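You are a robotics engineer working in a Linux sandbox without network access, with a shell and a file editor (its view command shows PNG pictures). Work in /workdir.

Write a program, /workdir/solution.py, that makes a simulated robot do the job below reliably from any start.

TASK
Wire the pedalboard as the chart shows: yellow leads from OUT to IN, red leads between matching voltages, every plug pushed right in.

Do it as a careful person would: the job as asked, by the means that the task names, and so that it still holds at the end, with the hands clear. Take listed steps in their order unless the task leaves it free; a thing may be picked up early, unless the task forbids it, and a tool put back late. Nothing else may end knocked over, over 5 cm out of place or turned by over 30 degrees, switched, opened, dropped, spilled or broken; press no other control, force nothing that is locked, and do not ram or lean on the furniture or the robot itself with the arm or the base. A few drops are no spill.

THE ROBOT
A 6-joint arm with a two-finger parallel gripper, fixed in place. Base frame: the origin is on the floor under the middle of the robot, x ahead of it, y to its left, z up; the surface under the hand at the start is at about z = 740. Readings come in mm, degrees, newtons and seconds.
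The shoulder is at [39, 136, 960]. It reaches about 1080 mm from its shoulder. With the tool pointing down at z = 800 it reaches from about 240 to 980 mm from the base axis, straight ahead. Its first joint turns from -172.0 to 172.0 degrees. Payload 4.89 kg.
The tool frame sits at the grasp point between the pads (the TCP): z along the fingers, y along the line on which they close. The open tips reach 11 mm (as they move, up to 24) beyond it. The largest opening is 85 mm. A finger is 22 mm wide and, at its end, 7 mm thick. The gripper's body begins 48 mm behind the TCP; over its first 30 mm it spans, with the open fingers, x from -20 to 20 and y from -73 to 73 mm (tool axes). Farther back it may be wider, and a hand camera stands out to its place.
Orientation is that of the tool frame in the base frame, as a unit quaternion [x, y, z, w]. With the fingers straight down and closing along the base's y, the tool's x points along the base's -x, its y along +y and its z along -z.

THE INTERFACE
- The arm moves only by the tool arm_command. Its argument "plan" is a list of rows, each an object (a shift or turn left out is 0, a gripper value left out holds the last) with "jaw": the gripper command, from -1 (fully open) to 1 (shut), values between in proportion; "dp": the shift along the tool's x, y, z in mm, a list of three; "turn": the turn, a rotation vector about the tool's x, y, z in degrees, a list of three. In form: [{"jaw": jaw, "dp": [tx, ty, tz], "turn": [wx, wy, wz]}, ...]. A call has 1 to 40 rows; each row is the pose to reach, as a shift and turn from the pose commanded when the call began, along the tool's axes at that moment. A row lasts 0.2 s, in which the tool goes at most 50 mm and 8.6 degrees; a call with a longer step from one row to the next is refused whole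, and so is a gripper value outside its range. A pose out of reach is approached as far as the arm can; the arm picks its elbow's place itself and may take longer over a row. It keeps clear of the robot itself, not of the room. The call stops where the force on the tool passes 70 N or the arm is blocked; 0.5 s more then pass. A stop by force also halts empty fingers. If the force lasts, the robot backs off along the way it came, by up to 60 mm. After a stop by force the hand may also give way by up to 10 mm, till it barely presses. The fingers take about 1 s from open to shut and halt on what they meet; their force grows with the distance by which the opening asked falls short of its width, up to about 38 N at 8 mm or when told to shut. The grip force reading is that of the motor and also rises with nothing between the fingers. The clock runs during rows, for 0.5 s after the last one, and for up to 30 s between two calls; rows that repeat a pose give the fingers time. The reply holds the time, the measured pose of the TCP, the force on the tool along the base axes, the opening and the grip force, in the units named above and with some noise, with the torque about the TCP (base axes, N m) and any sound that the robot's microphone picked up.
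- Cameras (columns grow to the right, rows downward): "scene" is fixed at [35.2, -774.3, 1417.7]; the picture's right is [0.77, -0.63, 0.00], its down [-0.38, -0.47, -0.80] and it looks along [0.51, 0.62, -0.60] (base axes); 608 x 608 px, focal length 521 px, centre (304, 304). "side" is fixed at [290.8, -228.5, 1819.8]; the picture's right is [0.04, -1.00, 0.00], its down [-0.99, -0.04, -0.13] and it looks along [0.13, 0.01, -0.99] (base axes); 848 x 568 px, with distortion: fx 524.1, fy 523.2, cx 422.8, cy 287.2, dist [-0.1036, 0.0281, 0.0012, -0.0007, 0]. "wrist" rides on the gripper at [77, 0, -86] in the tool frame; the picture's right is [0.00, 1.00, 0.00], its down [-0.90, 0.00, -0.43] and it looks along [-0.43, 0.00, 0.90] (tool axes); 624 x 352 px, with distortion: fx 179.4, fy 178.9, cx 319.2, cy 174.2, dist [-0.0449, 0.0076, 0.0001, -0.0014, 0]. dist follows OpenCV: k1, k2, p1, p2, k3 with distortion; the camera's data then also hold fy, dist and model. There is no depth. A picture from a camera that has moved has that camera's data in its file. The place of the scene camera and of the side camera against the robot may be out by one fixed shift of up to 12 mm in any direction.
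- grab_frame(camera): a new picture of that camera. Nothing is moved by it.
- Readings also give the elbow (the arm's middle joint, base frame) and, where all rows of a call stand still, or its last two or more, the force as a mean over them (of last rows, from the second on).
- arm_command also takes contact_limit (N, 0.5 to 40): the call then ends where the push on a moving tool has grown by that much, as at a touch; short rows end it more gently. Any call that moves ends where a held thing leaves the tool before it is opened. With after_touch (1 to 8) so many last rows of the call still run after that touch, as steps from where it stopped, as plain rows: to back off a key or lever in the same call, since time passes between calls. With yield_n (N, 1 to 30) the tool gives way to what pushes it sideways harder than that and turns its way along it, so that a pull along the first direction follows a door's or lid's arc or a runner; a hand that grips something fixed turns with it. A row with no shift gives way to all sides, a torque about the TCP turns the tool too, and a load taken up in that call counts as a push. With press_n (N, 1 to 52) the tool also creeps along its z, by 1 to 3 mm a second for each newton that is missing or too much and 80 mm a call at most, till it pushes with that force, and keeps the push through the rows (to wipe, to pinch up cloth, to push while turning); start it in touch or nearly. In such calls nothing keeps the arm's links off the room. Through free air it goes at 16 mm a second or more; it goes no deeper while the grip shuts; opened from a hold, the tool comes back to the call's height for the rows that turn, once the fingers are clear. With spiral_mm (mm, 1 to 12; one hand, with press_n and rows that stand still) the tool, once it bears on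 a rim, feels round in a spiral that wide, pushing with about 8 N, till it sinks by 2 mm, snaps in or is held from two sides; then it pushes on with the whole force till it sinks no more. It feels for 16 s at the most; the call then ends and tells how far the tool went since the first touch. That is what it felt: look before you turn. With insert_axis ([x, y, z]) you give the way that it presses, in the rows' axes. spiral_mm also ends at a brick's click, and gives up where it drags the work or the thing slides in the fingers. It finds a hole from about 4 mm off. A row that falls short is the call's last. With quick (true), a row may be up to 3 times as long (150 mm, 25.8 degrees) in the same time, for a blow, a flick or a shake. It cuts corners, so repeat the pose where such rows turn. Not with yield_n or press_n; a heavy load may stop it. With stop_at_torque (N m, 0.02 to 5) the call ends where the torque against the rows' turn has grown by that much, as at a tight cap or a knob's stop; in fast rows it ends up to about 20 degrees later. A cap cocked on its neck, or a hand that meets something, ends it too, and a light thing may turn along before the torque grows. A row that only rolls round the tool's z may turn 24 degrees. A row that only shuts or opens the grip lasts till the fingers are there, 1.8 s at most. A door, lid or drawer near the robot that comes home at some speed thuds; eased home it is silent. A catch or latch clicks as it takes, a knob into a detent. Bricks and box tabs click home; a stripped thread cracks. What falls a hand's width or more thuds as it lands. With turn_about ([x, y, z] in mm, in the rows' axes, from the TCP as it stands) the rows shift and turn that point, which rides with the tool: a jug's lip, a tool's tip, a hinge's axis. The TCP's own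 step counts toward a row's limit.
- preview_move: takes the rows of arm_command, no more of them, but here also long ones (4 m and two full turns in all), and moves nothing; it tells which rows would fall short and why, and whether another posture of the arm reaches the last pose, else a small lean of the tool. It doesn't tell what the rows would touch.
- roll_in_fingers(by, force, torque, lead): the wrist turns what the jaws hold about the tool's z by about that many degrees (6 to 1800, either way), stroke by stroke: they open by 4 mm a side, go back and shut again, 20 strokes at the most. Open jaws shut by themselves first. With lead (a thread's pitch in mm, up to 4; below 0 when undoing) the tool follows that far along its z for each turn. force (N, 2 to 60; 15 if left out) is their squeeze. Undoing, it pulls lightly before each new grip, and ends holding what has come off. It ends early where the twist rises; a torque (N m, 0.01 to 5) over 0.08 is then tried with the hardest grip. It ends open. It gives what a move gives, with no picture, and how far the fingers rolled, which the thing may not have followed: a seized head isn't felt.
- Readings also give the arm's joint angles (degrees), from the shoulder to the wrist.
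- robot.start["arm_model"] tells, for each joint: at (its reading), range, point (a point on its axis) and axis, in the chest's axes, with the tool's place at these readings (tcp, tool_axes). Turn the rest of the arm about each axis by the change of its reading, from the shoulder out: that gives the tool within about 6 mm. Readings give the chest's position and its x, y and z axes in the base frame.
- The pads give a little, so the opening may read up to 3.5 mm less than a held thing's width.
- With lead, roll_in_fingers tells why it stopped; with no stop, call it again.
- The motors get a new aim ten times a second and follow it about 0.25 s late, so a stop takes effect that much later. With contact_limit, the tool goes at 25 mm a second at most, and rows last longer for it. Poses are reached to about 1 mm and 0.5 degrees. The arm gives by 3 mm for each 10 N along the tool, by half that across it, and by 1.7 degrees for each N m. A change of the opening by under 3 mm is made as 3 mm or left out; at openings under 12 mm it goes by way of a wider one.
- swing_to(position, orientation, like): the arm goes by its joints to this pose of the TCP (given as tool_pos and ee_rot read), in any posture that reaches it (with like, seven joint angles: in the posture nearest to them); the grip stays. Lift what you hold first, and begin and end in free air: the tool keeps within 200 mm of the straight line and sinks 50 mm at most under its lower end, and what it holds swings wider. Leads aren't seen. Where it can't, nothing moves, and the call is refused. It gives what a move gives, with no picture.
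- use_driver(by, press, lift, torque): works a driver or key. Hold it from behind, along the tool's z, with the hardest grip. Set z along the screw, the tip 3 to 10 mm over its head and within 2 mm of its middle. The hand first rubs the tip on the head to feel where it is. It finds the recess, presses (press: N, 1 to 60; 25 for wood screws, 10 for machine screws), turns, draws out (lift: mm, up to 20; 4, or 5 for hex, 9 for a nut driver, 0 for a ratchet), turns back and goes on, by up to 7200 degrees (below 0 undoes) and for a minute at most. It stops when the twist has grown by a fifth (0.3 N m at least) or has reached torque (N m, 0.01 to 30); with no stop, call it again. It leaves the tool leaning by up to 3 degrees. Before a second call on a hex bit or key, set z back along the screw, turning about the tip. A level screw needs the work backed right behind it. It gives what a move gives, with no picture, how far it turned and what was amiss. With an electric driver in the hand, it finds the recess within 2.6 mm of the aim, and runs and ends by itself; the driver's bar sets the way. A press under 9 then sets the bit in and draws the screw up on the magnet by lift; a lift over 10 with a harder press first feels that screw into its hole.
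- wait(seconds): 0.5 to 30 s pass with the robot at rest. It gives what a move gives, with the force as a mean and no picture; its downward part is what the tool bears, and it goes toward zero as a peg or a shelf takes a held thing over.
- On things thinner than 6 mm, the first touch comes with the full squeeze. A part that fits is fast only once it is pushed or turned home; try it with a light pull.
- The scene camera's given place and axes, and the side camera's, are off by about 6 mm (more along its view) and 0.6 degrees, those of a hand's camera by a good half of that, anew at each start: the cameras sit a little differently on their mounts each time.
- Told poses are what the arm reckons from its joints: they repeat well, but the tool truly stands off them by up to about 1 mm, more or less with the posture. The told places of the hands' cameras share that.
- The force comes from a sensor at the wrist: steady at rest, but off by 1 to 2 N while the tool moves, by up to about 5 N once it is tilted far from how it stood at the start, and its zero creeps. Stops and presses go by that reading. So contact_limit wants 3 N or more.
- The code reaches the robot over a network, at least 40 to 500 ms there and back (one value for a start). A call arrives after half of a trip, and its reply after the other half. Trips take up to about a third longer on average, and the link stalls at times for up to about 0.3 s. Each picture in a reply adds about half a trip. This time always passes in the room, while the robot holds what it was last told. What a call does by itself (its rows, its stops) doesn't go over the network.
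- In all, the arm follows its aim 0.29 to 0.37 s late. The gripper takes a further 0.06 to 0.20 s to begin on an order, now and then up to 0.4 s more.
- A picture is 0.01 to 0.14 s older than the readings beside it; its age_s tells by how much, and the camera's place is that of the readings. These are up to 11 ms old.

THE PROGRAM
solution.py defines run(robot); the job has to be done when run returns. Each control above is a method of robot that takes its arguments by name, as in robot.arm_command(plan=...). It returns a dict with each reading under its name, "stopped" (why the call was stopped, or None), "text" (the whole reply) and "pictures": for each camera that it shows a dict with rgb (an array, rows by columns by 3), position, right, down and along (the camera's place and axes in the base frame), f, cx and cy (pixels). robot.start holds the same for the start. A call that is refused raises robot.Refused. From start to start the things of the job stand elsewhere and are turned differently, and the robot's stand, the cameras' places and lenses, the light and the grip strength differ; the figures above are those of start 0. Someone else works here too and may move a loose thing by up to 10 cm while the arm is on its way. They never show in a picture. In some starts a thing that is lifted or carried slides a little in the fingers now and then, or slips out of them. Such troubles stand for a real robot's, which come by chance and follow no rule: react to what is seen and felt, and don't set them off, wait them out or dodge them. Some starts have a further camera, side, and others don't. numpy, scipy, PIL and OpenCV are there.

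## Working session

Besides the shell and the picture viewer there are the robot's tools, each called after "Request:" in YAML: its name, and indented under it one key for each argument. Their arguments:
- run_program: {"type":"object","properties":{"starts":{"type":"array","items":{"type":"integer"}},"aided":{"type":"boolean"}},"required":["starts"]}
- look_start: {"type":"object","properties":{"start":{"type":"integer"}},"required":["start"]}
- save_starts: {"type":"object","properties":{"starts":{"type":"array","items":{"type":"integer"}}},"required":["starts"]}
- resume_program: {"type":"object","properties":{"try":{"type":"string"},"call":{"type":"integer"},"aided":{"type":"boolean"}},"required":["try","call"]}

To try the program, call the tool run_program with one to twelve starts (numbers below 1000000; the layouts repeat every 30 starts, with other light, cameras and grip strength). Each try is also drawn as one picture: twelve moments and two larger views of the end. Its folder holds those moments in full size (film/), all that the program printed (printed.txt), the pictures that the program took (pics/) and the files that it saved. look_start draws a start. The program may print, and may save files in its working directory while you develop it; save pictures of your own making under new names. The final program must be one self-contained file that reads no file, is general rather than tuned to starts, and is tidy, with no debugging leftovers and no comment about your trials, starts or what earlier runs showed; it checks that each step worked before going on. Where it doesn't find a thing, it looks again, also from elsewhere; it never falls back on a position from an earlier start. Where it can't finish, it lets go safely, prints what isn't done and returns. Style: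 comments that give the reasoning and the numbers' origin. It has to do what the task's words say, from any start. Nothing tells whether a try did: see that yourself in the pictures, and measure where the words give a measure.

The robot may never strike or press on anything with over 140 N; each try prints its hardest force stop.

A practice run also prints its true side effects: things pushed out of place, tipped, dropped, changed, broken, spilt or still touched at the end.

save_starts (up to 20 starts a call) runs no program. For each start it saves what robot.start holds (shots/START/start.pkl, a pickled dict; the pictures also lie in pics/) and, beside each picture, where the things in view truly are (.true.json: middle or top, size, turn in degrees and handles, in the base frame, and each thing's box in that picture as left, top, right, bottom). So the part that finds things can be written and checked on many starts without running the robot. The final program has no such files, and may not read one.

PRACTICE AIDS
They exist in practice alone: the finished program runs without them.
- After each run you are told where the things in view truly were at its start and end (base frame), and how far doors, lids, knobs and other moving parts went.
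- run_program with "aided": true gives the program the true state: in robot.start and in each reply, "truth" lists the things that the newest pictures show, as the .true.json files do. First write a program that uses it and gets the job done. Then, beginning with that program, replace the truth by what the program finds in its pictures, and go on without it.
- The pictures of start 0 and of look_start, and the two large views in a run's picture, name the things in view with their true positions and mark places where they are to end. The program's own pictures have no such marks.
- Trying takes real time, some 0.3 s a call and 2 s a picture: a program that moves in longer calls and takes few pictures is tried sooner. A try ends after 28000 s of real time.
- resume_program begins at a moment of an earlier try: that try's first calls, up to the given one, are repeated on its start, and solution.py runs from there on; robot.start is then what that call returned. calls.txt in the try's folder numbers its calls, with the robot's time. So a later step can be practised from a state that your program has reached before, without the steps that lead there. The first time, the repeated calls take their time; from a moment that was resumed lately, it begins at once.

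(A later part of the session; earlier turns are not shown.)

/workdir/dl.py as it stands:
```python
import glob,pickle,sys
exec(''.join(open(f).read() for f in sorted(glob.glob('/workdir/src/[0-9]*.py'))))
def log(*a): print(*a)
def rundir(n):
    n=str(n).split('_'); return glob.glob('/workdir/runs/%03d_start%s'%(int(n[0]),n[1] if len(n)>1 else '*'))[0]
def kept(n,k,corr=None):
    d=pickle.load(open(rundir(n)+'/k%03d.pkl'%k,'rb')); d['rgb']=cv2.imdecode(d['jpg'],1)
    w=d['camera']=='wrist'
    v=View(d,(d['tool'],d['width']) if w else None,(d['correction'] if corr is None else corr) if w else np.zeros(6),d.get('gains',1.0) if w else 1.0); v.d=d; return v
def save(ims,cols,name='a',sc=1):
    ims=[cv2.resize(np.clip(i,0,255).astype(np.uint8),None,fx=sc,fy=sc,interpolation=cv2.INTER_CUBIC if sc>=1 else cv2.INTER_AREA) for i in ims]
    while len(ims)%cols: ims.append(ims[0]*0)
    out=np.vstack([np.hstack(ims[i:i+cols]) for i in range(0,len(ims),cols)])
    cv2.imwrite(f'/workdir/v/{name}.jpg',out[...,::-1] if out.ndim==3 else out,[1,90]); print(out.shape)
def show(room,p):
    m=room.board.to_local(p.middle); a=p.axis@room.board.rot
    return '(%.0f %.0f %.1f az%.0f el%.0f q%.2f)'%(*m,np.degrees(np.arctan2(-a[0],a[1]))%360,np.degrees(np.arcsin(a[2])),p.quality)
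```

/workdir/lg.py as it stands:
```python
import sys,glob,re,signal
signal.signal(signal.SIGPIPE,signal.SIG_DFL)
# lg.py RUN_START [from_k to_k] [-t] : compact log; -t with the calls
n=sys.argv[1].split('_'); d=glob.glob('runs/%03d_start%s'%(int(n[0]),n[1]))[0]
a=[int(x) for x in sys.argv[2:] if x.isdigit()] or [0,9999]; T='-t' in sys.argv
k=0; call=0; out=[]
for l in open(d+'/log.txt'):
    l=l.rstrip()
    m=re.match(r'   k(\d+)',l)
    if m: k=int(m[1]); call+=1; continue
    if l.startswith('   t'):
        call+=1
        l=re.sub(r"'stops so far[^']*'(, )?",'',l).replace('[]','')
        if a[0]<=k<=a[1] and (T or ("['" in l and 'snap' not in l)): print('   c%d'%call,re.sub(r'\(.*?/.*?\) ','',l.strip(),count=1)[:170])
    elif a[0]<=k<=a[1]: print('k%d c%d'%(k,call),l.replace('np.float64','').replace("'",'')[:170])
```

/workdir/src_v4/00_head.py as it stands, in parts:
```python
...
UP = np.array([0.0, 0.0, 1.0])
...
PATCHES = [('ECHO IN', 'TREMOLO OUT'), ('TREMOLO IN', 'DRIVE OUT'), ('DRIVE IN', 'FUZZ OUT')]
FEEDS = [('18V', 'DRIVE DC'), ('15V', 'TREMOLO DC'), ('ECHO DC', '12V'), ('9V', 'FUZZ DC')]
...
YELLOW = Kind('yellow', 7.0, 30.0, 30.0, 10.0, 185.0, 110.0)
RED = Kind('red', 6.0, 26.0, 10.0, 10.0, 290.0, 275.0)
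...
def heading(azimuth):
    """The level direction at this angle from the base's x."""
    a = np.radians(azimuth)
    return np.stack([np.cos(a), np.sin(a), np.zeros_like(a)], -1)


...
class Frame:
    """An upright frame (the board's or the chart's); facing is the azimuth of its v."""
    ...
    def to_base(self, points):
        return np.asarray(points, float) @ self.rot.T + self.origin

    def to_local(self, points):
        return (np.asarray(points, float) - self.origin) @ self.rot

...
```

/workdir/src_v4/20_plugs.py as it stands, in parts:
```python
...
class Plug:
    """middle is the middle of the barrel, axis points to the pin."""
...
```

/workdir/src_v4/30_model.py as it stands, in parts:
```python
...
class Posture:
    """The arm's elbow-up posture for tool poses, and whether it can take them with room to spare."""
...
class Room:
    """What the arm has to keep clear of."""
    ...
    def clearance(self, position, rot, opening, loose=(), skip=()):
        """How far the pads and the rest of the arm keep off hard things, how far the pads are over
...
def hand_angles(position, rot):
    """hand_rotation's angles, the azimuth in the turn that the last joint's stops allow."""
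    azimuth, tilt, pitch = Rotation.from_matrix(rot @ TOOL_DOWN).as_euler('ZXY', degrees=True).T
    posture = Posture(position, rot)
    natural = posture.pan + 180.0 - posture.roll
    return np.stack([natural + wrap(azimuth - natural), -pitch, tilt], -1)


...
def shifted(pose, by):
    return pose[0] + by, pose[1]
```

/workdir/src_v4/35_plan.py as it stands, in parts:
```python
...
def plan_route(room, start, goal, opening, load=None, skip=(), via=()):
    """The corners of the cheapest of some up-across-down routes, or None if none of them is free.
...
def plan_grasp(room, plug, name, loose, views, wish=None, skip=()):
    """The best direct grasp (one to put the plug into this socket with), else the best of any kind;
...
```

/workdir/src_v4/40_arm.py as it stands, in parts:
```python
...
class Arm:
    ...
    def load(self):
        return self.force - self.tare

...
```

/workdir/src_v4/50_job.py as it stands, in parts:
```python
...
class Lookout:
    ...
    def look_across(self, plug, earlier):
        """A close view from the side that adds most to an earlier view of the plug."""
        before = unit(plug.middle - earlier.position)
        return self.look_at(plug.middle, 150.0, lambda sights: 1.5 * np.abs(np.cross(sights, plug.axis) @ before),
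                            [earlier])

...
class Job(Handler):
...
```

Request:
run_program:
  starts: [31,33,34,35,36,37,38,39,40,42,44,45]
  aided: true

```text
start 31: the program ran to its end; ended at 817 s after 450 calls; force stops 0; side effects: none; picture: runs/021_start31/film.png
truly, at the start (base frame, mm): yellow patch lead middle [424.0, -424.0, 744.0]; yellow patch plug middle [420.0, -341.0, 747.0], turned 8.0 degrees; yellow patch plug middle [461.0, -350.0, 747.0], turned 151.0 degrees; yellow patch lead middle [632.0, -456.0, 744.0]; yellow patch plug middle [599.0, -380.0, 747.0], turned 29.0 degrees; yellow patch plug middle [640.0, -373.0, 747.0], turned 172.0 degrees; yellow patch lead middle [695.0, -456.0, 744.0]; yellow patch plug middle [704.0, -374.0, 747.0], turned -1.0 degrees; yellow patch plug middle [743.0, -388.0, 747.0], turned 142.0 degrees; red power lead middle [442.0, 366.0, 742.0]; red power plug middle [443.0, 269.0, 746.0], turned 25.0 degrees; red power plug middle [484.0, 279.0, 746.0], turned 180.0 degrees; red power lead middle [559.0, 331.0, 742.0]; red power plug middle [526.0, 240.0, 746.0], turned 4.0 degrees; red power plug middle [567.0, 235.0, 746.0], turned 159.0 degrees; red power lead middle [620.0, 335.0, 742.0]
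truly, at the end (base frame, mm): yellow patch lead middle [634.0, -158.0, 856.0]; yellow patch plug middle [649.0, -173.0, 811.0], turned 3.0 degrees; yellow patch plug middle [640.0, -129.0, 811.0], turned -3.0 degrees; yellow patch lead middle [599.0, 59.0, 866.0]; yellow patch plug middle [609.0, 34.0, 811.0], turned 17.0 degrees; yellow patch plug middle [600.0, 78.0, 811.0], turned 12.0 degrees; yellow patch lead middle [601.0, -52.0, 871.0]; yellow patch plug middle [629.0, -70.0, 811.0], turned 16.0 degrees; yellow patch plug middle [620.0, -25.0, 811.0], turned 16.0 degrees; red power lead middle [658.0, -121.0, 856.0]; red power plug middle [655.0, -203.0, 819.0], turned -155.0 degrees; red power plug middle [718.0, -122.0, 820.0], turned -83.0 degrees; red power lead middle [666.0, 34.0, 871.0]; red power plug middle [706.0, -62.0, 819.0], turned -120.0 degrees; red power plug middle [594.0, 107.0, 819.0], turned -163.0 degrees; red power lead middle [665.0, 54.0, 859.0]
All seven leads are plugged in.

start 33: the program ran to its end; ended at 958 s after 509 calls; force stops 0; side effects: none; picture: runs/021_start33/film.png
truly, at the start (base frame, mm): yellow patch lead middle [592.0, -375.0, 744.0]; yellow patch plug middle [563.0, -297.0, 747.0], turned 25.0 degrees; yellow patch plug middle [605.0, -293.0, 747.0], turned 169.0 degrees; yellow patch lead middle [702.0, -498.0, 744.0]; yellow patch plug middle [685.0, -417.0, 747.0], turned 17.0 degrees; yellow patch plug middle [727.0, -419.0, 747.0], turned 160.0 degrees; yellow patch lead middle [819.0, -516.0, 744.0]; yellow patch plug middle [788.0, -439.0, 747.0], turned 27.0 degrees; yellow patch plug middle [830.0, -433.0, 747.0], turned 170.0 degrees; red power lead middle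 [566.0, 233.0, 742.0]; red power plug middle [515.0, 151.0, 746.0], turned -7.0 degrees; red power plug middle [555.0, 137.0, 746.0], turned 147.0 degrees; red power lead middle [662.0, 301.0, 742.0]; red power plug middle [619.0, 215.0, 746.0], turned -5.0 degrees; red power plug middle [660.0, 205.0, 746.0], turned 156.0 degrees; red power lead middle [717.0, 284.0, 742.0]
truly, at the end (base frame, mm): yellow patch lead middle [761.0, -1.0, 864.0]; yellow patch plug middle [760.0, -23.0, 811.0], turned -5.0 degrees; yellow patch plug middle [760.0, 22.0, 811.0], turned -12.0 degrees; yellow patch lead middle [749.0, -103.0, 856.0]; yellow patch plug middle [760.0, -129.0, 811.0], turned 9.0 degrees; yellow patch plug middle [760.0, -83.0, 811.0], turned 7.0 degrees; yellow patch lead middle [765.0, -211.0, 891.0]; yellow patch plug middle [760.0, -234.0, 811.0], turned 10.0 degrees; yellow patch plug middle [760.0, -189.0, 811.0], turned 7.0 degrees; red power lead middle [838.0, -301.0, 789.0]; red power plug middle [874.0, -447.0, 746.0], turned -171.0 degrees; red power plug middle [837.0, -195.0, 820.0], turned 101.0 degrees; red power lead middle [817.0, -34.0, 869.0]; red power plug middle [837.0, -135.0, 820.0], turned -128.0 degrees; red power plug middle [760.0, 52.0, 820.0], turned -173.0 degrees; red power lead middle [821.0, -14.0, 858.0]
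9V no free route
9V no free route
9V no free route
9V no free route
9V no free route
9V no free route
9V no free route
9V no free route
Not done: the lead between 9V and FUZZ DC.

start 34: the program ran to its end; ended at 810 s after 416 calls; force stops 0; side effects: none; picture: runs/021_start34/film.png
truly, at the start (base frame, mm): yellow patch lead middle [378.0, -508.0, 744.0]; yellow patch plug middle [371.0, -425.0, 747.0], turned 10.0 degrees; yellow patch plug middle [412.0, -433.0, 747.0], turned 153.0 degrees; yellow patch lead middle [542.0, -527.0, 744.0]; yellow patch plug middle [538.0, -444.0, 747.0], turned 8.0 degrees; yellow patch plug middle [579.0, -453.0, 747.0], turned 151.0 degrees; yellow patch lead middle [633.0, -534.0, 744.0]; yellow patch plug middle [619.0, -452.0, 747.0], turned 15.0 degrees; yellow patch plug middle [661.0, -456.0, 747.0], turned 158.0 degrees; red power lead middle [433.0, 174.0, 742.0]; red power plug middle [378.0, 95.0, 746.0], turned -10.0 degrees; red power plug middle [417.0, 79.0, 746.0], turned 139.0 degrees; red power lead middle [496.0, 236.0, 742.0]; red power plug middle [483.0, 140.0, 746.0], turned 12.0 degrees; red power plug middle [524.0, 144.0, 746.0], turned 171.0 degrees; red power lead middle [569.0, 266.0, 742.0]
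truly, at the end (base frame, mm): yellow patch lead middle [577.0, -163.0, 863.0]; yellow patch plug middle [588.0, -186.0, 811.0], turned -5.0 degrees; yellow patch plug middle [587.0, -141.0, 811.0], turned -10.0 degrees; yellow patch lead middle [577.0, -266.0, 867.0]; yellow patch plug middle [590.0, -291.0, 811.0], turned 10.0 degrees; yellow patch plug middle [589.0, -247.0, 811.0], turned 8.0 degrees; yellow patch lead middle [589.0, -53.0, 873.0]; yellow patch plug middle [587.0, -80.0, 811.0], turned 12.0 degrees; yellow patch plug middle [586.0, -36.0, 811.0], turned 6.0 degrees; red power lead middle [608.0, -242.0, 860.0]; red power plug middle [590.0, -321.0, 820.0], turned -167.0 degrees; red power plug middle [666.0, -253.0, 819.0], turned -97.0 degrees; red power lead middle [643.0, -92.0, 869.0]; red power plug middle [665.0, -192.0, 819.0], turned -128.0 degrees; red power plug middle [586.0, -6.0, 819.0], turned -172.0 degrees; red power lead middle [642.0, -70.0, 849.0]
All seven leads are plugged in.

start 35: the program ran to its end; ended at 1949 s after 948 calls; force stops 1, the hardest at 95 N; side effects: none; picture: runs/021_start35/film.png
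truly, at the start (base frame, mm): yellow patch lead middle [620.0, -406.0, 744.0]; yellow patch plug middle [576.0, -335.0, 747.0], turned 37.0 degrees; yellow patch plug middle [616.0, -323.0, 747.0], turned -180.0 degrees; yellow patch lead middle [674.0, -384.0, 744.0]; yellow patch plug middle [665.0, -302.0, 747.0], turned 11.0 degrees; yellow patch plug middle [707.0, -308.0, 747.0], turned 154.0 degrees; yellow patch lead middle [803.0, -422.0, 744.0]; yellow patch plug middle [766.0, -347.0, 747.0], turned 31.0 degrees; yellow patch plug middle [808.0, -339.0, 747.0], turned 174.0 degrees; red power lead middle [584.0, 359.0, 742.0]; red power plug middle [551.0, 268.0, 746.0], turned 5.0 degrees; red power plug middle [593.0, 263.0, 746.0], turned 159.0 degrees; red power lead middle [650.0, 381.0, 742.0]; red power plug middle [635.0, 286.0, 746.0], turned 15.0 degrees; red power plug middle [677.0, 288.0, 746.0], turned 170.0 degrees; red power lead middle [878.0, 286.0, 744.0]
truly, at the end (base frame, mm): yellow patch lead middle [688.0, 80.0, 847.0]; yellow patch plug middle [687.0, 77.0, 811.0], turned -16.0 degrees; yellow patch plug middle [695.0, 121.0, 811.0], turned -22.0 degrees; yellow patch lead middle [682.0, -28.0, 879.0]; yellow patch plug middle [668.0, -27.0, 811.0], turned -11.0 degrees; yellow patch plug middle [676.0, 18.0, 811.0], turned -18.0 degrees; yellow patch lead middle [749.0, -334.0, 744.0]; yellow patch plug middle [798.0, -372.0, 748.0], turned -177.0 degrees; yellow patch plug middle [810.0, -284.0, 747.0], turned 129.0 degrees; red power lead middle [741.0, 70.0, 866.0]; red power plug middle [743.0, -47.0, 820.0], turned -134.0 degrees; red power plug middle [701.0, 150.0, 820.0], turned 176.0 degrees; red power lead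 middle [743.0, 74.0, 847.0]; red power plug middle [681.0, 48.0, 820.0], turned 122.0 degrees; red power plug middle [753.0, 11.0, 820.0], turned -108.0 degrees; red power lead middle [754.0, 500.0, 751.0]
DRIVE IN the lead's other plug is not in sight
DRIVE IN the lead's other plug is not in sight
DRIVE IN the lead's other plug is not in sight
DRIVE IN the lead's other plug is not in sight
18V no free route
18V no free route
18V no free route
9V no free red lead was found
9V no free red lead was found
9V no free red lead was found
9V no free red lead was found
DRIVE IN the lead's other plug is not in sight
DRIVE IN the lead's other plug is not in sight
DRIVE IN the lead's other plug is not in sight
DRIVE IN the lead's other plug is not in sight
9V no free red lead was found
9V no free red lead was found
9V no free red lead was found
9V no free red lead was found
Not done: the lead between DRIVE IN and FUZZ OUT.
Not done: the lead between 9V and FUZZ DC.

start 36: the program ran to its end; ended at 1332 s after 683 calls; force stops 0; side effects: none; picture: runs/021_start36/film.png
truly, at the start (base frame, mm): yellow patch lead middle [584.0, -602.0, 744.0]; yellow patch plug middle [594.0, -519.0, 747.0], turned -2.0 degrees; yellow patch plug middle [633.0, -535.0, 747.0], turned 141.0 degrees; yellow patch lead middle [729.0, -598.0, 744.0]; yellow patch plug middle [695.0, -523.0, 747.0], turned 29.0 degrees; yellow patch plug middle [737.0, -516.0, 747.0], turned 172.0 degrees; yellow patch lead middle [793.0, -616.0, 744.0]; yellow patch plug middle [778.0, -534.0, 747.0], turned 16.0 degrees; yellow patch plug middle [820.0, -537.0, 747.0], turned 159.0 degrees; red power lead middle [532.0, 181.0, 742.0]; red power plug middle [543.0, 85.0,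 746.0], turned 31.0 degrees; red power plug middle [582.0, 98.0, 746.0], turned -175.0 degrees; red power lead middle [635.0, 189.0, 742.0]; red power plug middle [628.0, 93.0, 746.0], turned 20.0 degrees; red power plug middle [669.0, 99.0, 746.0], turned 175.0 degrees; red power lead middle [740.0, 178.0, 742.0]
truly, at the end (base frame, mm): yellow patch lead middle [678.0, -87.0, 850.0]; yellow patch plug middle [678.0, -118.0, 811.0], turned 1.0 degrees; yellow patch plug middle [686.0, -74.0, 811.0], turned -5.0 degrees; yellow patch lead middle [685.0, -195.0, 866.0]; yellow patch plug middle [659.0, -223.0, 811.0], turned 146.0 degrees; yellow patch plug middle [667.0, -177.0, 811.0], turned 18.0 degrees; yellow patch lead middle [614.0, -300.0, 866.0]; yellow patch plug middle [640.0, -326.0, 811.0], turned -22.0 degrees; yellow patch plug middle [648.0, -282.0, 811.0], turned -26.0 degrees; red power lead middle [673.0, -273.0, 845.0]; red power plug middle [635.0, -355.0, 820.0], turned -176.0 degrees; red power plug middle [722.0, -302.0, 820.0], turned -110.0 degrees; red power lead middle [736.0, -120.0, 845.0]; red power plug middle [673.0, -148.0, 819.0], turned 143.0 degrees; red power plug middle [744.0, -184.0, 819.0], turned -102.0 degrees; red power lead middle [693.0, -168.0, 838.0]
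TREMOLO IN the plug is not home in DRIVE OUT
TREMOLO IN no room to take the plug
TREMOLO IN a move ended early (stopped in row 2: the force on the tool changed by as much as was asked; the commanded pose now lies on the row's line, as far along as the tool got)
TREMOLO IN the plug is not where it was
ECHO DC no free route
All seven leads are plugged in.

start 37: the program ran to its end; ended at 1181 s after 599 calls; force stops 0; side effects: none; picture: runs/021_start37/film.png
truly, at the start (base frame, mm): yellow patch lead middle [484.0, -527.0, 747.0]; yellow patch plug middle [524.0, -461.0, 750.0], turned -59.0 degrees; yellow patch plug middle [549.0, -489.0, 747.0], turned -63.0 degrees; yellow patch lead middle [630.0, -535.0, 744.0]; yellow patch plug middle [628.0, -453.0, 747.0], turned -7.0 degrees; yellow patch plug middle [665.0, -459.0, 747.0], turned 158.0 degrees; yellow patch lead middle [751.0, -537.0, 744.0]; yellow patch plug middle [723.0, -459.0, 747.0], turned 25.0 degrees; yellow patch plug middle [765.0, -455.0, 747.0], turned 168.0 degrees; red power lead middle [485.0, 212.0, 742.0]; red power plug middle [486.0, 115.0, 746.0], turned 25.0 degrees; red power plug middle [526.0, 125.0, 746.0], turned 179.0 degrees; red power lead middle [598.0, 248.0, 742.0]; red power plug middle [565.0, 157.0, 746.0], turned 5.0 degrees; red power plug middle [606.0, 152.0, 746.0], turned 159.0 degrees; red power lead middle [663.0, 197.0, 742.0]
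truly, at the end (base frame, mm): yellow patch lead middle [587.0, -271.0, 845.0]; yellow patch plug middle [616.0, -247.0, 811.0], turned -176.0 degrees; yellow patch plug middle [617.0, -292.0, 811.0], turned -177.0 degrees; yellow patch lead middle [603.0, -63.0, 857.0]; yellow patch plug middle [614.0, -81.0, 811.0], turned 16.0 degrees; yellow patch plug middle [613.0, -36.0, 811.0], turned 7.0 degrees; yellow patch lead middle [620.0, -164.0, 891.0]; yellow patch plug middle [615.0, -187.0, 811.0], turned 2.0 degrees; yellow patch plug middle [615.0, -141.0, 811.0], turned 1.0 degrees; red power lead middle [643.0, -240.0, 842.0]; red power plug middle [617.0, -322.0, 819.0], turned -169.0 degrees; red power plug middle [693.0, -253.0, 819.0], turned -99.0 degrees; red power lead middle [667.0, -93.0, 877.0]; red power plug middle [693.0, -193.0, 819.0], turned -128.0 degrees; red power plug middle [613.0, -6.0, 819.0], turned -177.0 degrees; red power lead middle [676.0, -77.0, 837.0]
TREMOLO IN the lead's other plug is not in sight
TREMOLO IN the lead's other plug is not in sight
TREMOLO IN the lead's other plug is not in sight
TREMOLO IN the lead's other plug is not in sight
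All seven leads are plugged in.

start 38: the program ran to its end; ended at 918 s after 447 calls; force stops 0; side effects: none; picture: runs/021_start38/film.png
truly, at the start (base frame, mm): yellow patch lead middle [570.0, -363.0, 744.0]; yellow patch plug middle [533.0, -288.0, 747.0], turned 32.0 degrees; yellow patch plug middle [575.0, -280.0, 747.0], turned 175.0 degrees; yellow patch lead middle [723.0, -365.0, 744.0]; yellow patch plug middle [700.0, -286.0, 747.0], turned 22.0 degrees; yellow patch plug middle [742.0, -284.0, 747.0], turned 165.0 degrees; yellow patch lead middle [798.0, -370.0, 744.0]; yellow patch plug middle [777.0, -290.0, 747.0], turned 21.0 degrees; yellow patch plug middle [819.0, -290.0, 747.0], turned 163.0 degrees; red power lead middle [570.0, 365.0, 742.0]; red power plug middle [519.0, 283.0, 746.0], turned -7.0 degrees; red power plug middle [559.0, 269.0, 746.0], turned 147.0 degrees; red power lead middle [637.0, 365.0, 742.0]; red power plug middle [616.0, 270.0, 746.0], turned 12.0 degrees; red power plug middle [658.0, 271.0, 746.0], turned 166.0 degrees; red power lead middle [761.0, 400.0, 742.0]
truly, at the end (base frame, mm): yellow patch lead middle [676.0, 105.0, 857.0]; yellow patch plug middle [686.0, 83.0, 811.0], turned 1.0 degrees; yellow patch plug middle [681.0, 128.0, 811.0], turned -4.0 degrees; yellow patch lead middle [677.0, -2.0, 840.0]; yellow patch plug middle [696.0, -22.0, 811.0], turned 19.0 degrees; yellow patch plug middle [691.0, 24.0, 811.0], turned 12.0 degrees; yellow patch lead middle [675.0, -113.0, 864.0]; yellow patch plug middle [705.0, -127.0, 811.0], turned 14.0 degrees; yellow patch plug middle [701.0, -82.0, 811.0], turned 11.0 degrees; red power lead middle [743.0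, 77.0, 870.0]; red power plug middle [773.0, -22.0, 820.0], turned -128.0 degrees; red power plug middle [679.0, 158.0, 819.0], turned -172.0 degrees; red power lead middle [748.0, 96.0, 859.0]; red power plug middle [688.0, 53.0, 819.0], turned 144.0 degrees; red power plug middle [767.0, 38.0, 819.0], turned -96.0 degrees; red power lead middle [698.0, 49.0, 854.0]
All seven leads are plugged in.

start 39: the program ran to its end; ended at 1093 s after 522 calls; force stops 0; side effects: none; picture: runs/021_start39/film.png
truly, at the start (base frame, mm): yellow patch lead middle [422.0, -536.0, 744.0]; yellow patch plug middle [439.0, -455.0, 747.0], turned -6.0 degrees; yellow patch plug middle [477.0, -473.0, 747.0], turned 137.0 degrees; yellow patch lead middle [600.0, -528.0, 744.0]; yellow patch plug middle [591.0, -445.0, 747.0], turned 12.0 degrees; yellow patch plug middle [633.0, -451.0, 747.0], turned 155.0 degrees; yellow patch lead middle [705.0, -516.0, 744.0]; yellow patch plug middle [696.0, -434.0, 747.0], turned 12.0 degrees; yellow patch plug middle [737.0, -440.0, 747.0], turned 155.0 degrees; red power lead middle [421.0, 162.0, 742.0]; red power plug middle [427.0, 66.0, 746.0], turned 28.0 degrees; red power plug middle [467.0, 78.0, 746.0], turned -177.0 degrees; red power lead middle [570.0, 229.0, 743.0]; red power plug middle [517.0, 146.0, 746.0], turned 159.0 degrees; red power plug middle [556.0, 135.0, 746.0], turned 159.0 degrees; red power lead middle [620.0, 225.0, 743.0]
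truly, at the end (base frame, mm): yellow patch lead middle [631.0, -39.0, 871.0]; yellow patch plug middle [632.0, -62.0, 811.0], turned -5.0 degrees; yellow patch plug middle [633.0, -17.0, 811.0], turned -12.0 degrees; yellow patch lead middle [628.0, -144.0, 851.0]; yellow patch plug middle [630.0, -168.0, 811.0], turned 10.0 degrees; yellow patch plug middle [631.0, -122.0, 811.0], turned 6.0 degrees; yellow patch lead middle [632.0, -250.0, 888.0]; yellow patch plug middle [628.0, -273.0, 811.0], turned 8.0 degrees; yellow patch plug middle [629.0, -228.0, 811.0], turned 6.0 degrees; red power lead middle [657.0, -299.0, 834.0]; red power plug middle [628.0, -303.0, 820.0], turned -175.0 degrees; red power plug middle [706.0, -236.0, 820.0], turned 95.0 degrees; red power lead middle [687.0, -73.0, 869.0]; red power plug middle [707.0, -176.0, 820.0], turned -131.0 degrees; red power plug middle [633.0, 13.0, 820.0], turned -174.0 degrees; red power lead middle [693.0, -56.0, 860.0]
9V the free end had to be laid again
All seven leads are plugged in.

start 40: the program ran to its end; ended at 834 s after 424 calls; force stops 0; side effects: none; picture: runs/021_start40/film.png
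truly, at the start (base frame, mm): yellow patch lead middle [375.0, -591.0, 744.0]; yellow patch plug middle [372.0, -508.0, 747.0], turned 8.0 degrees; yellow patch plug middle [413.0, -517.0, 747.0], turned 151.0 degrees; yellow patch lead middle [556.0, -584.0, 744.0]; yellow patch plug middle [521.0, -510.0, 747.0], turned 31.0 degrees; yellow patch plug middle [562.0, -502.0, 747.0], turned 174.0 degrees; yellow patch lead middle [681.0, -599.0, 744.0]; yellow patch plug middle [642.0, -526.0, 747.0], turned 33.0 degrees; yellow patch plug middle [683.0, -516.0, 747.0], turned 177.0 degrees; red power lead middle [409.0, 194.0, 742.0]; red power plug middle [384.0, 101.0, 746.0], turned 10.0 degrees; red power plug middle [426.0, 99.0, 746.0], turned 164.0 degrees; red power lead middle [501.0, 205.0, 742.0]; red power plug middle [476.0, 112.0, 746.0], turned 9.0 degrees; red power plug middle [518.0, 110.0, 746.0], turned 164.0 degrees; red power lead middle [571.0, 183.0, 742.0]
truly, at the end (base frame, mm): yellow patch lead middle [549.0, -210.0, 871.0]; yellow patch plug middle [550.0, -233.0, 811.0], turned 0.0 degrees; yellow patch plug middle [545.0, -188.0, 811.0], turned -4.0 degrees; yellow patch lead middle [526.0, -112.0, 854.0]; yellow patch plug middle [538.0, -128.0, 811.0], turned 14.0 degrees; yellow patch plug middle [533.0, -83.0, 811.0], turned 11.0 degrees; yellow patch lead middle [537.0, -312.0, 861.0]; yellow patch plug middle [561.0, -338.0, 811.0], turned 13.0 degrees; yellow patch plug middle [556.0, -293.0, 811.0], turned 10.0 degrees; red power lead middle [577.0, -287.0, 858.0]; red power plug middle [564.0, -368.0, 819.0], turned -159.0 degrees; red power plug middle [633.0, -292.0, 819.0], turned -91.0 degrees; red power lead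 middle [595.0, -134.0, 869.0]; red power plug middle [627.0, -232.0, 819.0], turned -125.0 degrees; red power plug middle [530.0, -54.0, 819.0], turned -167.0 degrees; red power lead middle [598.0, -113.0, 857.0]
All seven leads are plugged in.

start 42: the program ran to its end; ended at 920 s after 505 calls; force stops 0; side effects: none; picture: runs/021_start42/film.png
truly, at the start (base frame, mm): yellow patch lead middle [537.0, -463.0, 744.0]; yellow patch plug middle [507.0, -386.0, 747.0], turned 26.0 degrees; yellow patch plug middle [549.0, -381.0, 747.0], turned 169.0 degrees; yellow patch lead middle [661.0, -593.0, 744.0]; yellow patch plug middle [618.0, -522.0, 747.0], turned 36.0 degrees; yellow patch plug middle [659.0, -510.0, 747.0], turned 179.0 degrees; yellow patch lead middle [763.0, -575.0, 744.0]; yellow patch plug middle [772.0, -492.0, 747.0], turned -1.0 degrees; yellow patch plug middle [811.0, -508.0, 747.0], turned 142.0 degrees; red power lead middle [508.0, 100.0, 742.0]; red power plug middle [500.0, 4.0, 746.0], turned 20.0 degrees; red power plug middle [541.0, 10.0, 746.0], turned 168.0 degrees; red power lead middle [605.0, 161.0, 745.0]; red power plug middle [555.0, 82.0, 746.0], turned 163.0 degrees; red power plug middle [596.0, 63.0, 746.0], turned 165.0 degrees; red power lead middle [632.0, 156.0, 743.0]
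truly, at the end (base frame, mm): yellow patch lead middle [705.0, -100.0, 885.0]; yellow patch plug middle [704.0, -123.0, 811.0], turned -5.0 degrees; yellow patch plug middle [705.0, -78.0, 811.0], turned -11.0 degrees; yellow patch lead middle [706.0, -313.0, 891.0]; yellow patch plug middle [702.0, -334.0, 811.0], turned -7.0 degrees; yellow patch plug middle [702.0, -289.0, 811.0], turned -11.0 degrees; yellow patch lead middle [697.0, -206.0, 873.0]; yellow patch plug middle [703.0, -229.0, 811.0], turned -6.0 degrees; yellow patch plug middle [704.0, -183.0, 811.0], turned -10.0 degrees; red power lead middle [773.0, -405.0, 789.0]; red power plug middle [792.0, -556.0, 746.0], turned -178.0 degrees; red power plug middle [779.0, -297.0, 819.0], turned 103.0 degrees; red power lead middle [762.0, -135.0, 869.0]; red power plug middle [780.0, -237.0, 819.0], turned -130.0 degrees; red power plug middle [705.0, -48.0, 819.0], turned -175.0 degrees; red power lead middle [759.0, -115.0, 841.0]
9V no free route
9V no free route
9V no free route
9V no free route
9V no free route
9V no free route
9V no free route
9V no free route
Not done: the lead between 18V and DRIVE DC.
Not done: the lead between 9V and FUZZ DC.

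start 44: the program ran to its end; ended at 1301 s after 700 calls; force stops 0; side effects: none; picture: runs/021_start44/film.png
truly, at the start (base frame, mm): yellow patch lead middle [624.0, -540.0, 744.0]; yellow patch plug middle [601.0, -460.0, 747.0], turned 22.0 degrees; yellow patch plug middle [643.0, -459.0, 747.0], turned 165.0 degrees; yellow patch lead middle [713.0, -524.0, 744.0]; yellow patch plug middle [704.0, -442.0, 747.0], turned 12.0 degrees; yellow patch plug middle [745.0, -448.0, 747.0], turned 155.0 degrees; yellow patch lead middle [802.0, -522.0, 744.0]; yellow patch plug middle [825.0, -442.0, 747.0], turned -11.0 degrees; yellow patch plug middle [861.0, -464.0, 747.0], turned 132.0 degrees; red power lead middle [637.0, 216.0, 742.0]; red power plug middle [589.0, 133.0, 746.0], turned -3.0 degrees; red power plug middle [628.0, 120.0, 746.0], turned 152.0 degrees; red power lead middle [713.0, 269.0, 744.0]; red power plug middle [679.0, 181.0, 747.0], turned -178.0 degrees; red power plug middle [696.0, 180.0, 746.0], turned 175.0 degrees; red power lead middle [745.0, 249.0, 745.0]
truly, at the end (base frame, mm): yellow patch lead middle [784.0, -34.0, 881.0]; yellow patch plug middle [776.0, -69.0, 811.0], turned 3.0 degrees; yellow patch plug middle [781.0, -25.0, 811.0], turned -2.0 degrees; yellow patch lead middle [761.0, -152.0, 874.0]; yellow patch plug middle [763.0, -174.0, 811.0], turned 4.0 degrees; yellow patch plug middle [768.0, -129.0, 811.0], turned 1.0 degrees; yellow patch lead middle [757.0, -257.0, 891.0]; yellow patch plug middle [750.0, -279.0, 811.0], turned 1.0 degrees; yellow patch plug middle [755.0, -234.0, 811.0], turned -1.0 degrees; red power lead middle [916.0, -54.0, 789.0]; red power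 plug middle [1004.0, 70.0, 746.0], turned -41.0 degrees; red power plug middle [846.0, -132.0, 819.0], turned -102.0 degrees; red power lead middle [713.0, 269.0, 744.0]; red power plug middle [678.0, 181.0, 747.0], turned -156.0 degrees; red power plug middle [696.0, 180.0, 746.0], turned -175.0 degrees; red power lead middle [789.0, -112.0, 877.0]
15V no free route
15V no free route
15V no free route
15V no free route
ECHO DC no free route
ECHO DC no free route
ECHO DC no free route
ECHO DC no free route
9V no free route
9V no free route
9V no free route
9V no free route
15V no free route
15V no room to take the plug
15V no free route
15V no room to take the plug
ECHO DC no free route
ECHO DC no free route
ECHO DC no free route
ECHO DC no free route
9V no free route
9V no free route
9V no free route
9V no free route
Not done: the lead between 15V and TREMOLO DC.
Not done: the lead between ECHO DC and 12V.
Not done: the lead between 9V and FUZZ DC.

start 45: the program ran to its end; ended at 1519 s after 796 calls; force stops 0; side effects: none; picture: runs/021_start45/film.png
truly, at the start (base frame, mm): yellow patch lead middle [615.0, -585.0, 744.0]; yellow patch plug middle [572.0, -514.0, 747.0], turned 37.0 degrees; yellow patch plug middle [612.0, -502.0, 747.0], turned -180.0 degrees; yellow patch lead middle [715.0, -619.0, 744.0]; yellow patch plug middle [693.0, -538.0, 747.0], turned 20.0 degrees; yellow patch plug middle [735.0, -538.0, 747.0], turned 163.0 degrees; yellow patch lead middle [814.0, -611.0, 744.0]; yellow patch plug middle [801.0, -529.0, 747.0], turned 14.0 degrees; yellow patch plug middle [843.0, -533.0, 747.0], turned 157.0 degrees; red power lead middle [527.0, 160.0, 742.0]; red power plug middle [526.0, 64.0, 746.0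], turned 23.0 degrees; red power plug middle [567.0, 72.0, 746.0], turned 178.0 degrees; red power lead middle [658.0, 207.0, 742.0]; red power plug middle [619.0, 119.0, 746.0], turned 1.0 degrees; red power plug middle [660.0, 111.0, 746.0], turned 155.0 degrees; red power lead middle [724.0, 173.0, 742.0]
truly, at the end (base frame, mm): yellow patch lead middle [698.0, -111.0, 859.0]; yellow patch plug middle [707.0, -129.0, 811.0], turned 14.0 degrees; yellow patch plug middle [705.0, -84.0, 811.0], turned 5.0 degrees; yellow patch lead middle [708.0, -213.0, 881.0]; yellow patch plug middle [711.0, -235.0, 811.0], turned -3.0 degrees; yellow patch plug middle [709.0, -190.0, 811.0], turned -7.0 degrees; yellow patch lead middle [697.0, -557.0, 744.0]; yellow patch plug middle [768.0, -567.0, 747.0], turned -135.0 degrees; yellow patch plug middle [769.0, -598.0, 747.0], turned 88.0 degrees; red power lead middle [750.0, -284.0, 845.0]; red power plug middle [737.0, -367.0, 811.0], turned -52.0 degrees; red power plug middle [790.0, -300.0, 819.0], turned -133.0 degrees; red power lead middle [755.0, -136.0, 862.0]; red power plug middle [704.0, -55.0, 819.0], turned -177.0 degrees; red power plug middle [788.0, -240.0, 820.0], turned -61.0 degrees; red power lead middle [716.0, -164.0, 846.0]
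DRIVE IN no free route
DRIVE IN no free route
DRIVE IN no free route
DRIVE IN no free route
18V no free route
15V the plug is not home in TREMOLO DC
15V something is in the way
15V something is in the way
15V something is in the way
DRIVE IN the lead's other plug is not in sight
DRIVE IN the hanging plug did not drop into FUZZ OUT
DRIVE IN no free route
DRIVE IN no free route
15V something is in the way
15V something is in the way
15V something is in the way
15V something is in the way
Not done: the lead between DRIVE IN and FUZZ OUT.
Not done: the lead between 15V and TREMOLO DC.
Not done: the lead between 9V and FUZZ DC.
```

```bash
cd /workdir; python3 lg.py 21_33 | grep -n "SETBACK" | head -3; python3 lg.py 21_33 | tail -75 | head -42 | cut -c1-150; grep -l "left the tool" runs/021*/log.txt; grep -h "BOARD AT" runs/021*/log.txt | sort | uniq -c | sort -rn | awk '{print $4,$5,$6,$7,$8,$9}' | head -0
```

```text
223:k94 c417 SETBACK (9V, FUZZ DC) no free route
226:k98 c424 SETBACK (9V, FUZZ DC) no free route
229:k102 c431 SETBACK (9V, FUZZ DC) no free route
k115 c456 STANDING 12V -0.375 -0.2 0.69 err [-0.   0.6 -1.1] at [30. 76. 14.] tilt 2
k116 c458 STANDING none
k116 c458 STANDING TREMOLO OUT -3.375 2.5 0.26 err [-0.6  0.3  2.9] at [-82.  -0.   5.] tilt 0
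k116 c458 STANDING none
k116 c458 STANDING ECHO DC -2.875 -0.2 0.58 err [-1.2  0.1  1.4] at [-157.   -0.   14.] tilt 1
k116 c458 INSPECT 18V None 2
k116 c458 INSPECT DRIVE DC 0.625 0
k116 c458 INSPECT 15V 1.625 0
k116 c458 INSPECT TREMOLO DC 0.625 0
k116 c458 INSPECT ECHO DC 1.375 0
k116 c458 INSPECT 12V 0.375 0
k117 c460 STANDING 12V -3.125 -0.1 0.54 err [-0.   0.6  1.7] at [30. 76. 14.] tilt 2
k118 c462 STANDING none
k118 c462 STANDING DRIVE OUT -2.375 -0.1 0.34 err [-1.   0.6  1.9] at [24. -1.  5.] tilt 0
k118 c462 STANDING TREMOLO IN -33.375 1.4 0.1
k118 c462 STANDING DRIVE IN -3.125 -0.4 0.46 err [-1.   0.8  2.7] at [84. -1.  5.] tilt 0
k118 c462 STANDING none
k118 c462 STANDING DRIVE DC -1.875 -0.2 0.63
k118 c462 STANDING TREMOLO DC -0.875 -0.0 0.55
k118 c462 INSPECT 9V None 2
k119 c464 SCAN red 342 112 [(342 112 -59.5 az279 el0 q0.99)]
k119 c464 SETBACK (9V, FUZZ DC) no free route
k122 c469 BOARD AT [-0.   0.1  0. ] 0.01 3 [ 4.  -6.8  0. ]
k123 c471 SCAN red 342 112 [(342 113 -59.5 az279 el0 q1.00)]
k123 c471 SETBACK (9V, FUZZ DC) no free route
k126 c476 BOARD AT [-0.2 -0.3  0. ] -0.01 4 [ 4.2 -6.4  0. ]
k127 c478 SCAN red 342 113 [(342 113 -59.5 az279 el0 q1.00)]
k127 c478 SETBACK (9V, FUZZ DC) no free route
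k130 c483 BOARD AT [-0.1  0.2  0. ] 0.03 3 [ 4.1 -6.9  0. ]
k131 c485 SCAN red 342 113 [(342 112 -59.5 az280 el0 q1.00)]
k131 c485 SETBACK (9V, FUZZ DC) no free route
k134 c490 BOARD AT [-0.1  0.2  0. ] 0.04 3 [ 4.1 -6.9  0. ]
k135 c492 STANDING ECHO IN -1.375 0.5 0.84 err [-1.2  0.2  0.9] at [-127.   -0.    5.] tilt 0
k135 c492 STANDING none
k135 c492 STANDING TREMOLO IN -0.875 2.7 0.34 err [-0.6  0.5  0.4] at [-22.  -0.   5.] tilt 0
k135 c492 STANDING TREMOLO DC -0.875 -1.1 0.63
k135 c492 STANDING ECHO DC -1.375 0.2 0.9 err [-1.2  0.1 -0.1] at [-157.   -0.   14.] tilt 1
k135 c492 INSPECT ECHO IN 1.375 1
k136 c494 STANDING ECHO IN -1.125 1.4 0.89 err [-1.2  0.2  0.7] at [-127.   -0.    5.] tilt 0
k136 c494 STANDING TREMOLO OUT -1.375 -2.4 0.47 err [-0.6  0.3  0.9] at [-82.  -0.   5.] tilt 0
k136 c494 STANDING DRIVE OUT -1.375 -3.0 0.58 err [-1.   0.6  0.9] at [24. -1.  5.] tilt 0
k136 c494 STANDING none
```

```bash
cd /workdir && cat >> dl.py <<'E'
import re
def room_of(n,seated=()):
    t=open(rundir(n)+'/log.txt').read(); m=re.search(r'CAL \[(.*?)\] (\S+)',t)
    B=pickle.load(open('/workdir/boards.pkl','rb')); s=int(str(n).split('_')[1])%30
    room=Room(Frame([float(x) for x in m[1].split()],float(m[2])),Frame(*B[s][2:]))
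    for nm in seated: room.seated[nm]=YELLOW if any(nm in p for p in PATCHES) else RED
    return room
def upto(nm):
    a=[x for p in PATCHES+FEEDS for x in p]; return a[:a.index(nm)]
def plug_at(room,kind,u,v,z,az,el=0):
    return Plug(kind,room.board.to_base([u,v,z]),heading(room.board.facing+az)*np.cos(np.radians(el))+np.sin(np.radians(el))*UP)
E
for s in 33 42 44 45 35 36; do echo == $s; python3 lg.py 21_$s | grep -B2 "no free route" | grep -v "BOARD AT\|^--" | awk '{k=$3 $4 $5 $6 $7; if(!(k in s)){s[k]=1;print}}' | cut -c1-190 | head -12; done
```

```text
== 33
k93 c414 STANDING 9V 0.125 -0.0 1.05 err [-0.5  0.9 -1.6] at [91. 76. 14.] tilt 3
k94 c417 SCAN red 328 108 [(342 112 -59.5 az279 el0 q0.99)]
k94 c417 SETBACK (9V, FUZZ DC) no free route
k98 c424 SCAN red 342 112 [(343 112 -59.5 az279 el0 q0.99)]
k102 c431 SCAN red 343 112 [(343 112 -59.5 az279 el0 q1.00)]
k106 c438 SCAN red 340 116 [(340 116 -59.5 az280 el0 q0.99)]
k118 c462 INSPECT 9V None 2
k119 c464 SCAN red 342 112 [(342 112 -59.5 az279 el0 q0.99)]
k127 c478 SCAN red 342 113 [(342 113 -59.5 az279 el0 q1.00)]
== 42
k94 c418 STANDING 9V -0.375 -0.1 1.03 err [-0.7  0.4  0.1] at [91. 77. 13.] tilt 0
k95 c421 SCAN red 330 77 [(349 93 -59.5 az273 el0 q1.03)]
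k95 c421 SETBACK (9V, FUZZ DC) no free route
k99 c428 SCAN red 349 93 [(349 93 -59.5 az273 el0 q1.03)]
k118 c464 FIT 2 (349 93 -60.3 az272 el1 q1.03)
k122 c471 SCAN red 348 95 [(348 95 -59.5 az273 el0 q1.02)]
== 44
k69 c289 STANDING 15V 0.125 -0.1 1.05 err [ 1.1 -1.  -1.1] at [-31.  78.  14.] tilt 2
k70 c292 SCAN red -238 197 [(-248 145 -59.5 az277 el0 q1.02), (-253 187 -59.5 az278 el0 q1.00), (-249 209 -59.5 az55 el0 q1.00)]
k70 c292 SETBACK (15V, TREMOLO DC) no free route
k74 c299 SCAN red -249 209 [(-249 209 -59.5 az56 el0 q1.03), (-248 145 -59.5 az277 el0 q1.02), (-253 187 -59.5 az277 el0 q1.02)]
k78 c306 SCAN red -249 209 [(-248 145 -59.5 az277 el0 q1.03), (-249 209 -59.5 az56 el0 q1.02), (-253 187 -59.5 az278 el0 q1.00)]
k89 c326 FIT 3 (-248 145 -60.2 az277 el0 q1.04)
k89 c326 GRASP 7.3 [90. 35.  0.] 125.0 False
k89 c329 SETBACK (ECHO DC, 12V) no free route
k96 c345 FIT 3 (-247 145 -60.7 az277 el6 q1.03)
k96 c345 GRASP 15.1 [90. 29.  0.] 125.0 False
k104 c366 GRASP 7.3 [270.  35.  -0.] 55.0 True
k104 c369 LAY (-390 62 -59.5 az75 el0 q1.00)
== 45
k37 c146 SCAN yellow 340 -40 []
k38 c148 FIT 2 (330 79 -59.5 az85 el3 q1.00)
k38 c148 SETBACK (DRIVE IN, FUZZ OUT) no free route
k42 c155 SCAN yellow 331 78 [(331 78 -58.5 az82 el0 q0.99), (337 120 -58.5 az82 el0 q0.96)]
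k46 c162 SCAN yellow 334 99 [(331 78 -58.5 az82 el0 q1.01), (337 119 -58.5 az82 el0 q0.99)]
k50 c169 SCAN yellow 334 99 [(336 120 -58.5 az82 el0 q1.00), (331 78 -58.5 az82 el0 q1.00)]
k57 c182 GRASP 18.1 [272.  54.  -0.] 36.0 True
k57 c185 LAY (-322 139 -59.5 az75 el0 q1.00)
k57 c185 SETBACK (18V, DRIVE DC) no free route
k228 c717 SCAN yellow 340 -40 [(351 38 -58.5 az313 el0 q1.02), (388 35 -58.5 az359 el0 q1.01)]
k229 c719 FIT 2 (388 35 -59.8 az0 el3 q1.00)
k233 c726 SCAN yellow 369 36 [(388 34 -58.5 az358 el0 q0.98), (350 38 -58.5 az313 el0 q0.98)]
== 35
k80 c272 SCAN red -340 130 [(-260 260 -59.5 az317 el0 q1.04), (-219 238 -59.5 az316 el0 q1.03), (-225 175 -59.5 az257 el0 q1.01), (-231 133 -59.5 az261 el0 q1.01)]
k81 c275 FIT 2 (-260 260 -60.7 az318 el-1 q1.03)
k81 c275 SETBACK (18V, DRIVE DC) no free route
k86 c284 SCAN red -340 -40 [(-257 -149 -59.5 az271 el0 q1.04), (-258 -107 -59.5 az271 el0 q1.03), (-287 -69 -59.5 az281 el0 q1.02), (-295 -28 -59.5 az281 el0 q1.00), (-231 132 -59
k94 c299 GRASP 9.2 [308.  48.  -0.] 42.0 True
k94 c302 LAY (-330 77 -59.5 az90 el0 q1.00)
== 36
k119 c467 SCAN red -340 -40 [(-280 -133 -59.5 az300 el0 q1.03), (-259 -169 -59.5 az299 el0 q1.02)]
k120 c469 FIT 2 (-204 275 -60.5 az290 el1 q1.04)
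k120 c469 SETBACK (ECHO DC, 12V) no free route
```

```bash
cd /workdir && cat >> dl.py <<'E'
def why(room,start,goal,opening=24.,load=None):
    for nm,p in (('start',start),('goal',goal)):
        po=Posture(*p); print(' ',nm,room.board.to_local(p[0]).round(),p[0].round(),hand_angles(*p).round(),'span %.0f roll %.0f pan %.0f'%(po.span,po.roll,po.pan),np.round(room.clearance(*p,opening),0))
    r=plan_route(room,start,goal,opening,load); print('  route',r and len(r))
def job_at(room,pose,opening=24.):
    class A: pass
    j=Job.__new__(Job); j.room=room; j.arm=A(); j.arm.opening=opening; j.arm.pose=pose; j.arm.resync=lambda:None; j.arm.look=lambda:None; j.held=None; j.loose=[]; j.scans=[]
    j.move=lambda *a,**k:None
    return j
E
cat > t14.py <<'E'
exec(open('dl.py').read())
def across(run,k,seated,*pl):
    room=room_of(run,upto(seated)); v=kept(run,k); j=job_at(room,v.d['tool']); p=plug_at(room,*pl); print(run)
    j.travel=lambda g:why(room,v.d['tool'],g); j.look_across(p,v)
def approach(run,k,seated,*pl):
    room=room_of(run,upto(seated)); v=kept(run,k); p=plug_at(room,*pl); print(run)
    g=plan_grasp(room,p,seated,[],[]); why(room,v.d['tool'],shifted(g.pose,g.approach))
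across('21_33',94,'FUZZ DC',RED,342,112,-59.5,279)
across('21_42',95,'FUZZ DC',RED,349,93,-59.5,273)
across('21_44',70,'TREMOLO DC',RED,-249,209,-59.5,55)
approach('21_45',38,'DRIVE IN',YELLOW,330,79,-58.5,85)
approach('21_35',81,'18V',RED,-260,260,-59.5,318)
approach('21_36',120,'ECHO DC',RED,-204,275,-59.5,290)
E
python3 t14.py
```

```text
21_33
  start [374.  63.  77.] [ 825. -478.  883.] [45. 15.  0.] span 797 roll 90 pan -45 [140. 147. 118. 202.]
  goal [342. 101.  16.] [ 864. -446.  821.] [180. -45.   0.] span 681 roll -35 pan -45 [ 74.  71.  58. 152.]
  route None
21_42
  start [377.  32.  77.] [ 731. -583.  883.] [45. 15. -0.] span 792 roll 81 pan -54 [163. 147. 118. 205.]
  goal [349.  82.  16.] [ 782. -556.  822.] [180. -45.   0.] span 684 roll -45 pan -55 [ 97.  71.  58. 155.]
  route None
21_44
  start [-289.  158.   77.] [958. 114. 882.] [300.  15.  -0.] span 786 roll -119 pan 2 [129. 147. 118. 158.]
  goal [-255.  201.   16.] [996.  75. 821.] [135. -45.   0.] span 744 roll 39 pan 4 [104.  66.  58. 140.]
  route None
21_45
  start [331.  67.  16.] [ 790. -540.  822.] [180. -45.  -0.] span 679 roll -44 pan -54 [100.  71.  59. 238.]
  goal [317.  80.   6.] [ 802. -526.  812.] [267.  35.  -0.] span 740 roll -129 pan -36 [ 88.  73.  47. 143.]
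  route None
21_35
  start [-252.  251.   17.] [947. 208. 824.] [210. -45.  -0.] span 661 roll -23 pan -1 [151.  29.  59.  77.]
  goal [-271.  248.    3.] [946. 226. 810.] [310.  54.  -0.] span 751 roll -126 pan 17 [143.  63.  47. 203.]
  route None
21_36
  start [-196.  267.   17.] [960. -55. 823.] [210. -45.   0.] span 669 roll -41 pan -21 [116.  37.  59.  67.]
  goal [-219.  270.    3.] [967. -33. 809.] [280.  54.  -0.] span 781 roll -103 pan 2 [115.  65.  47. 180.]
  route None
```

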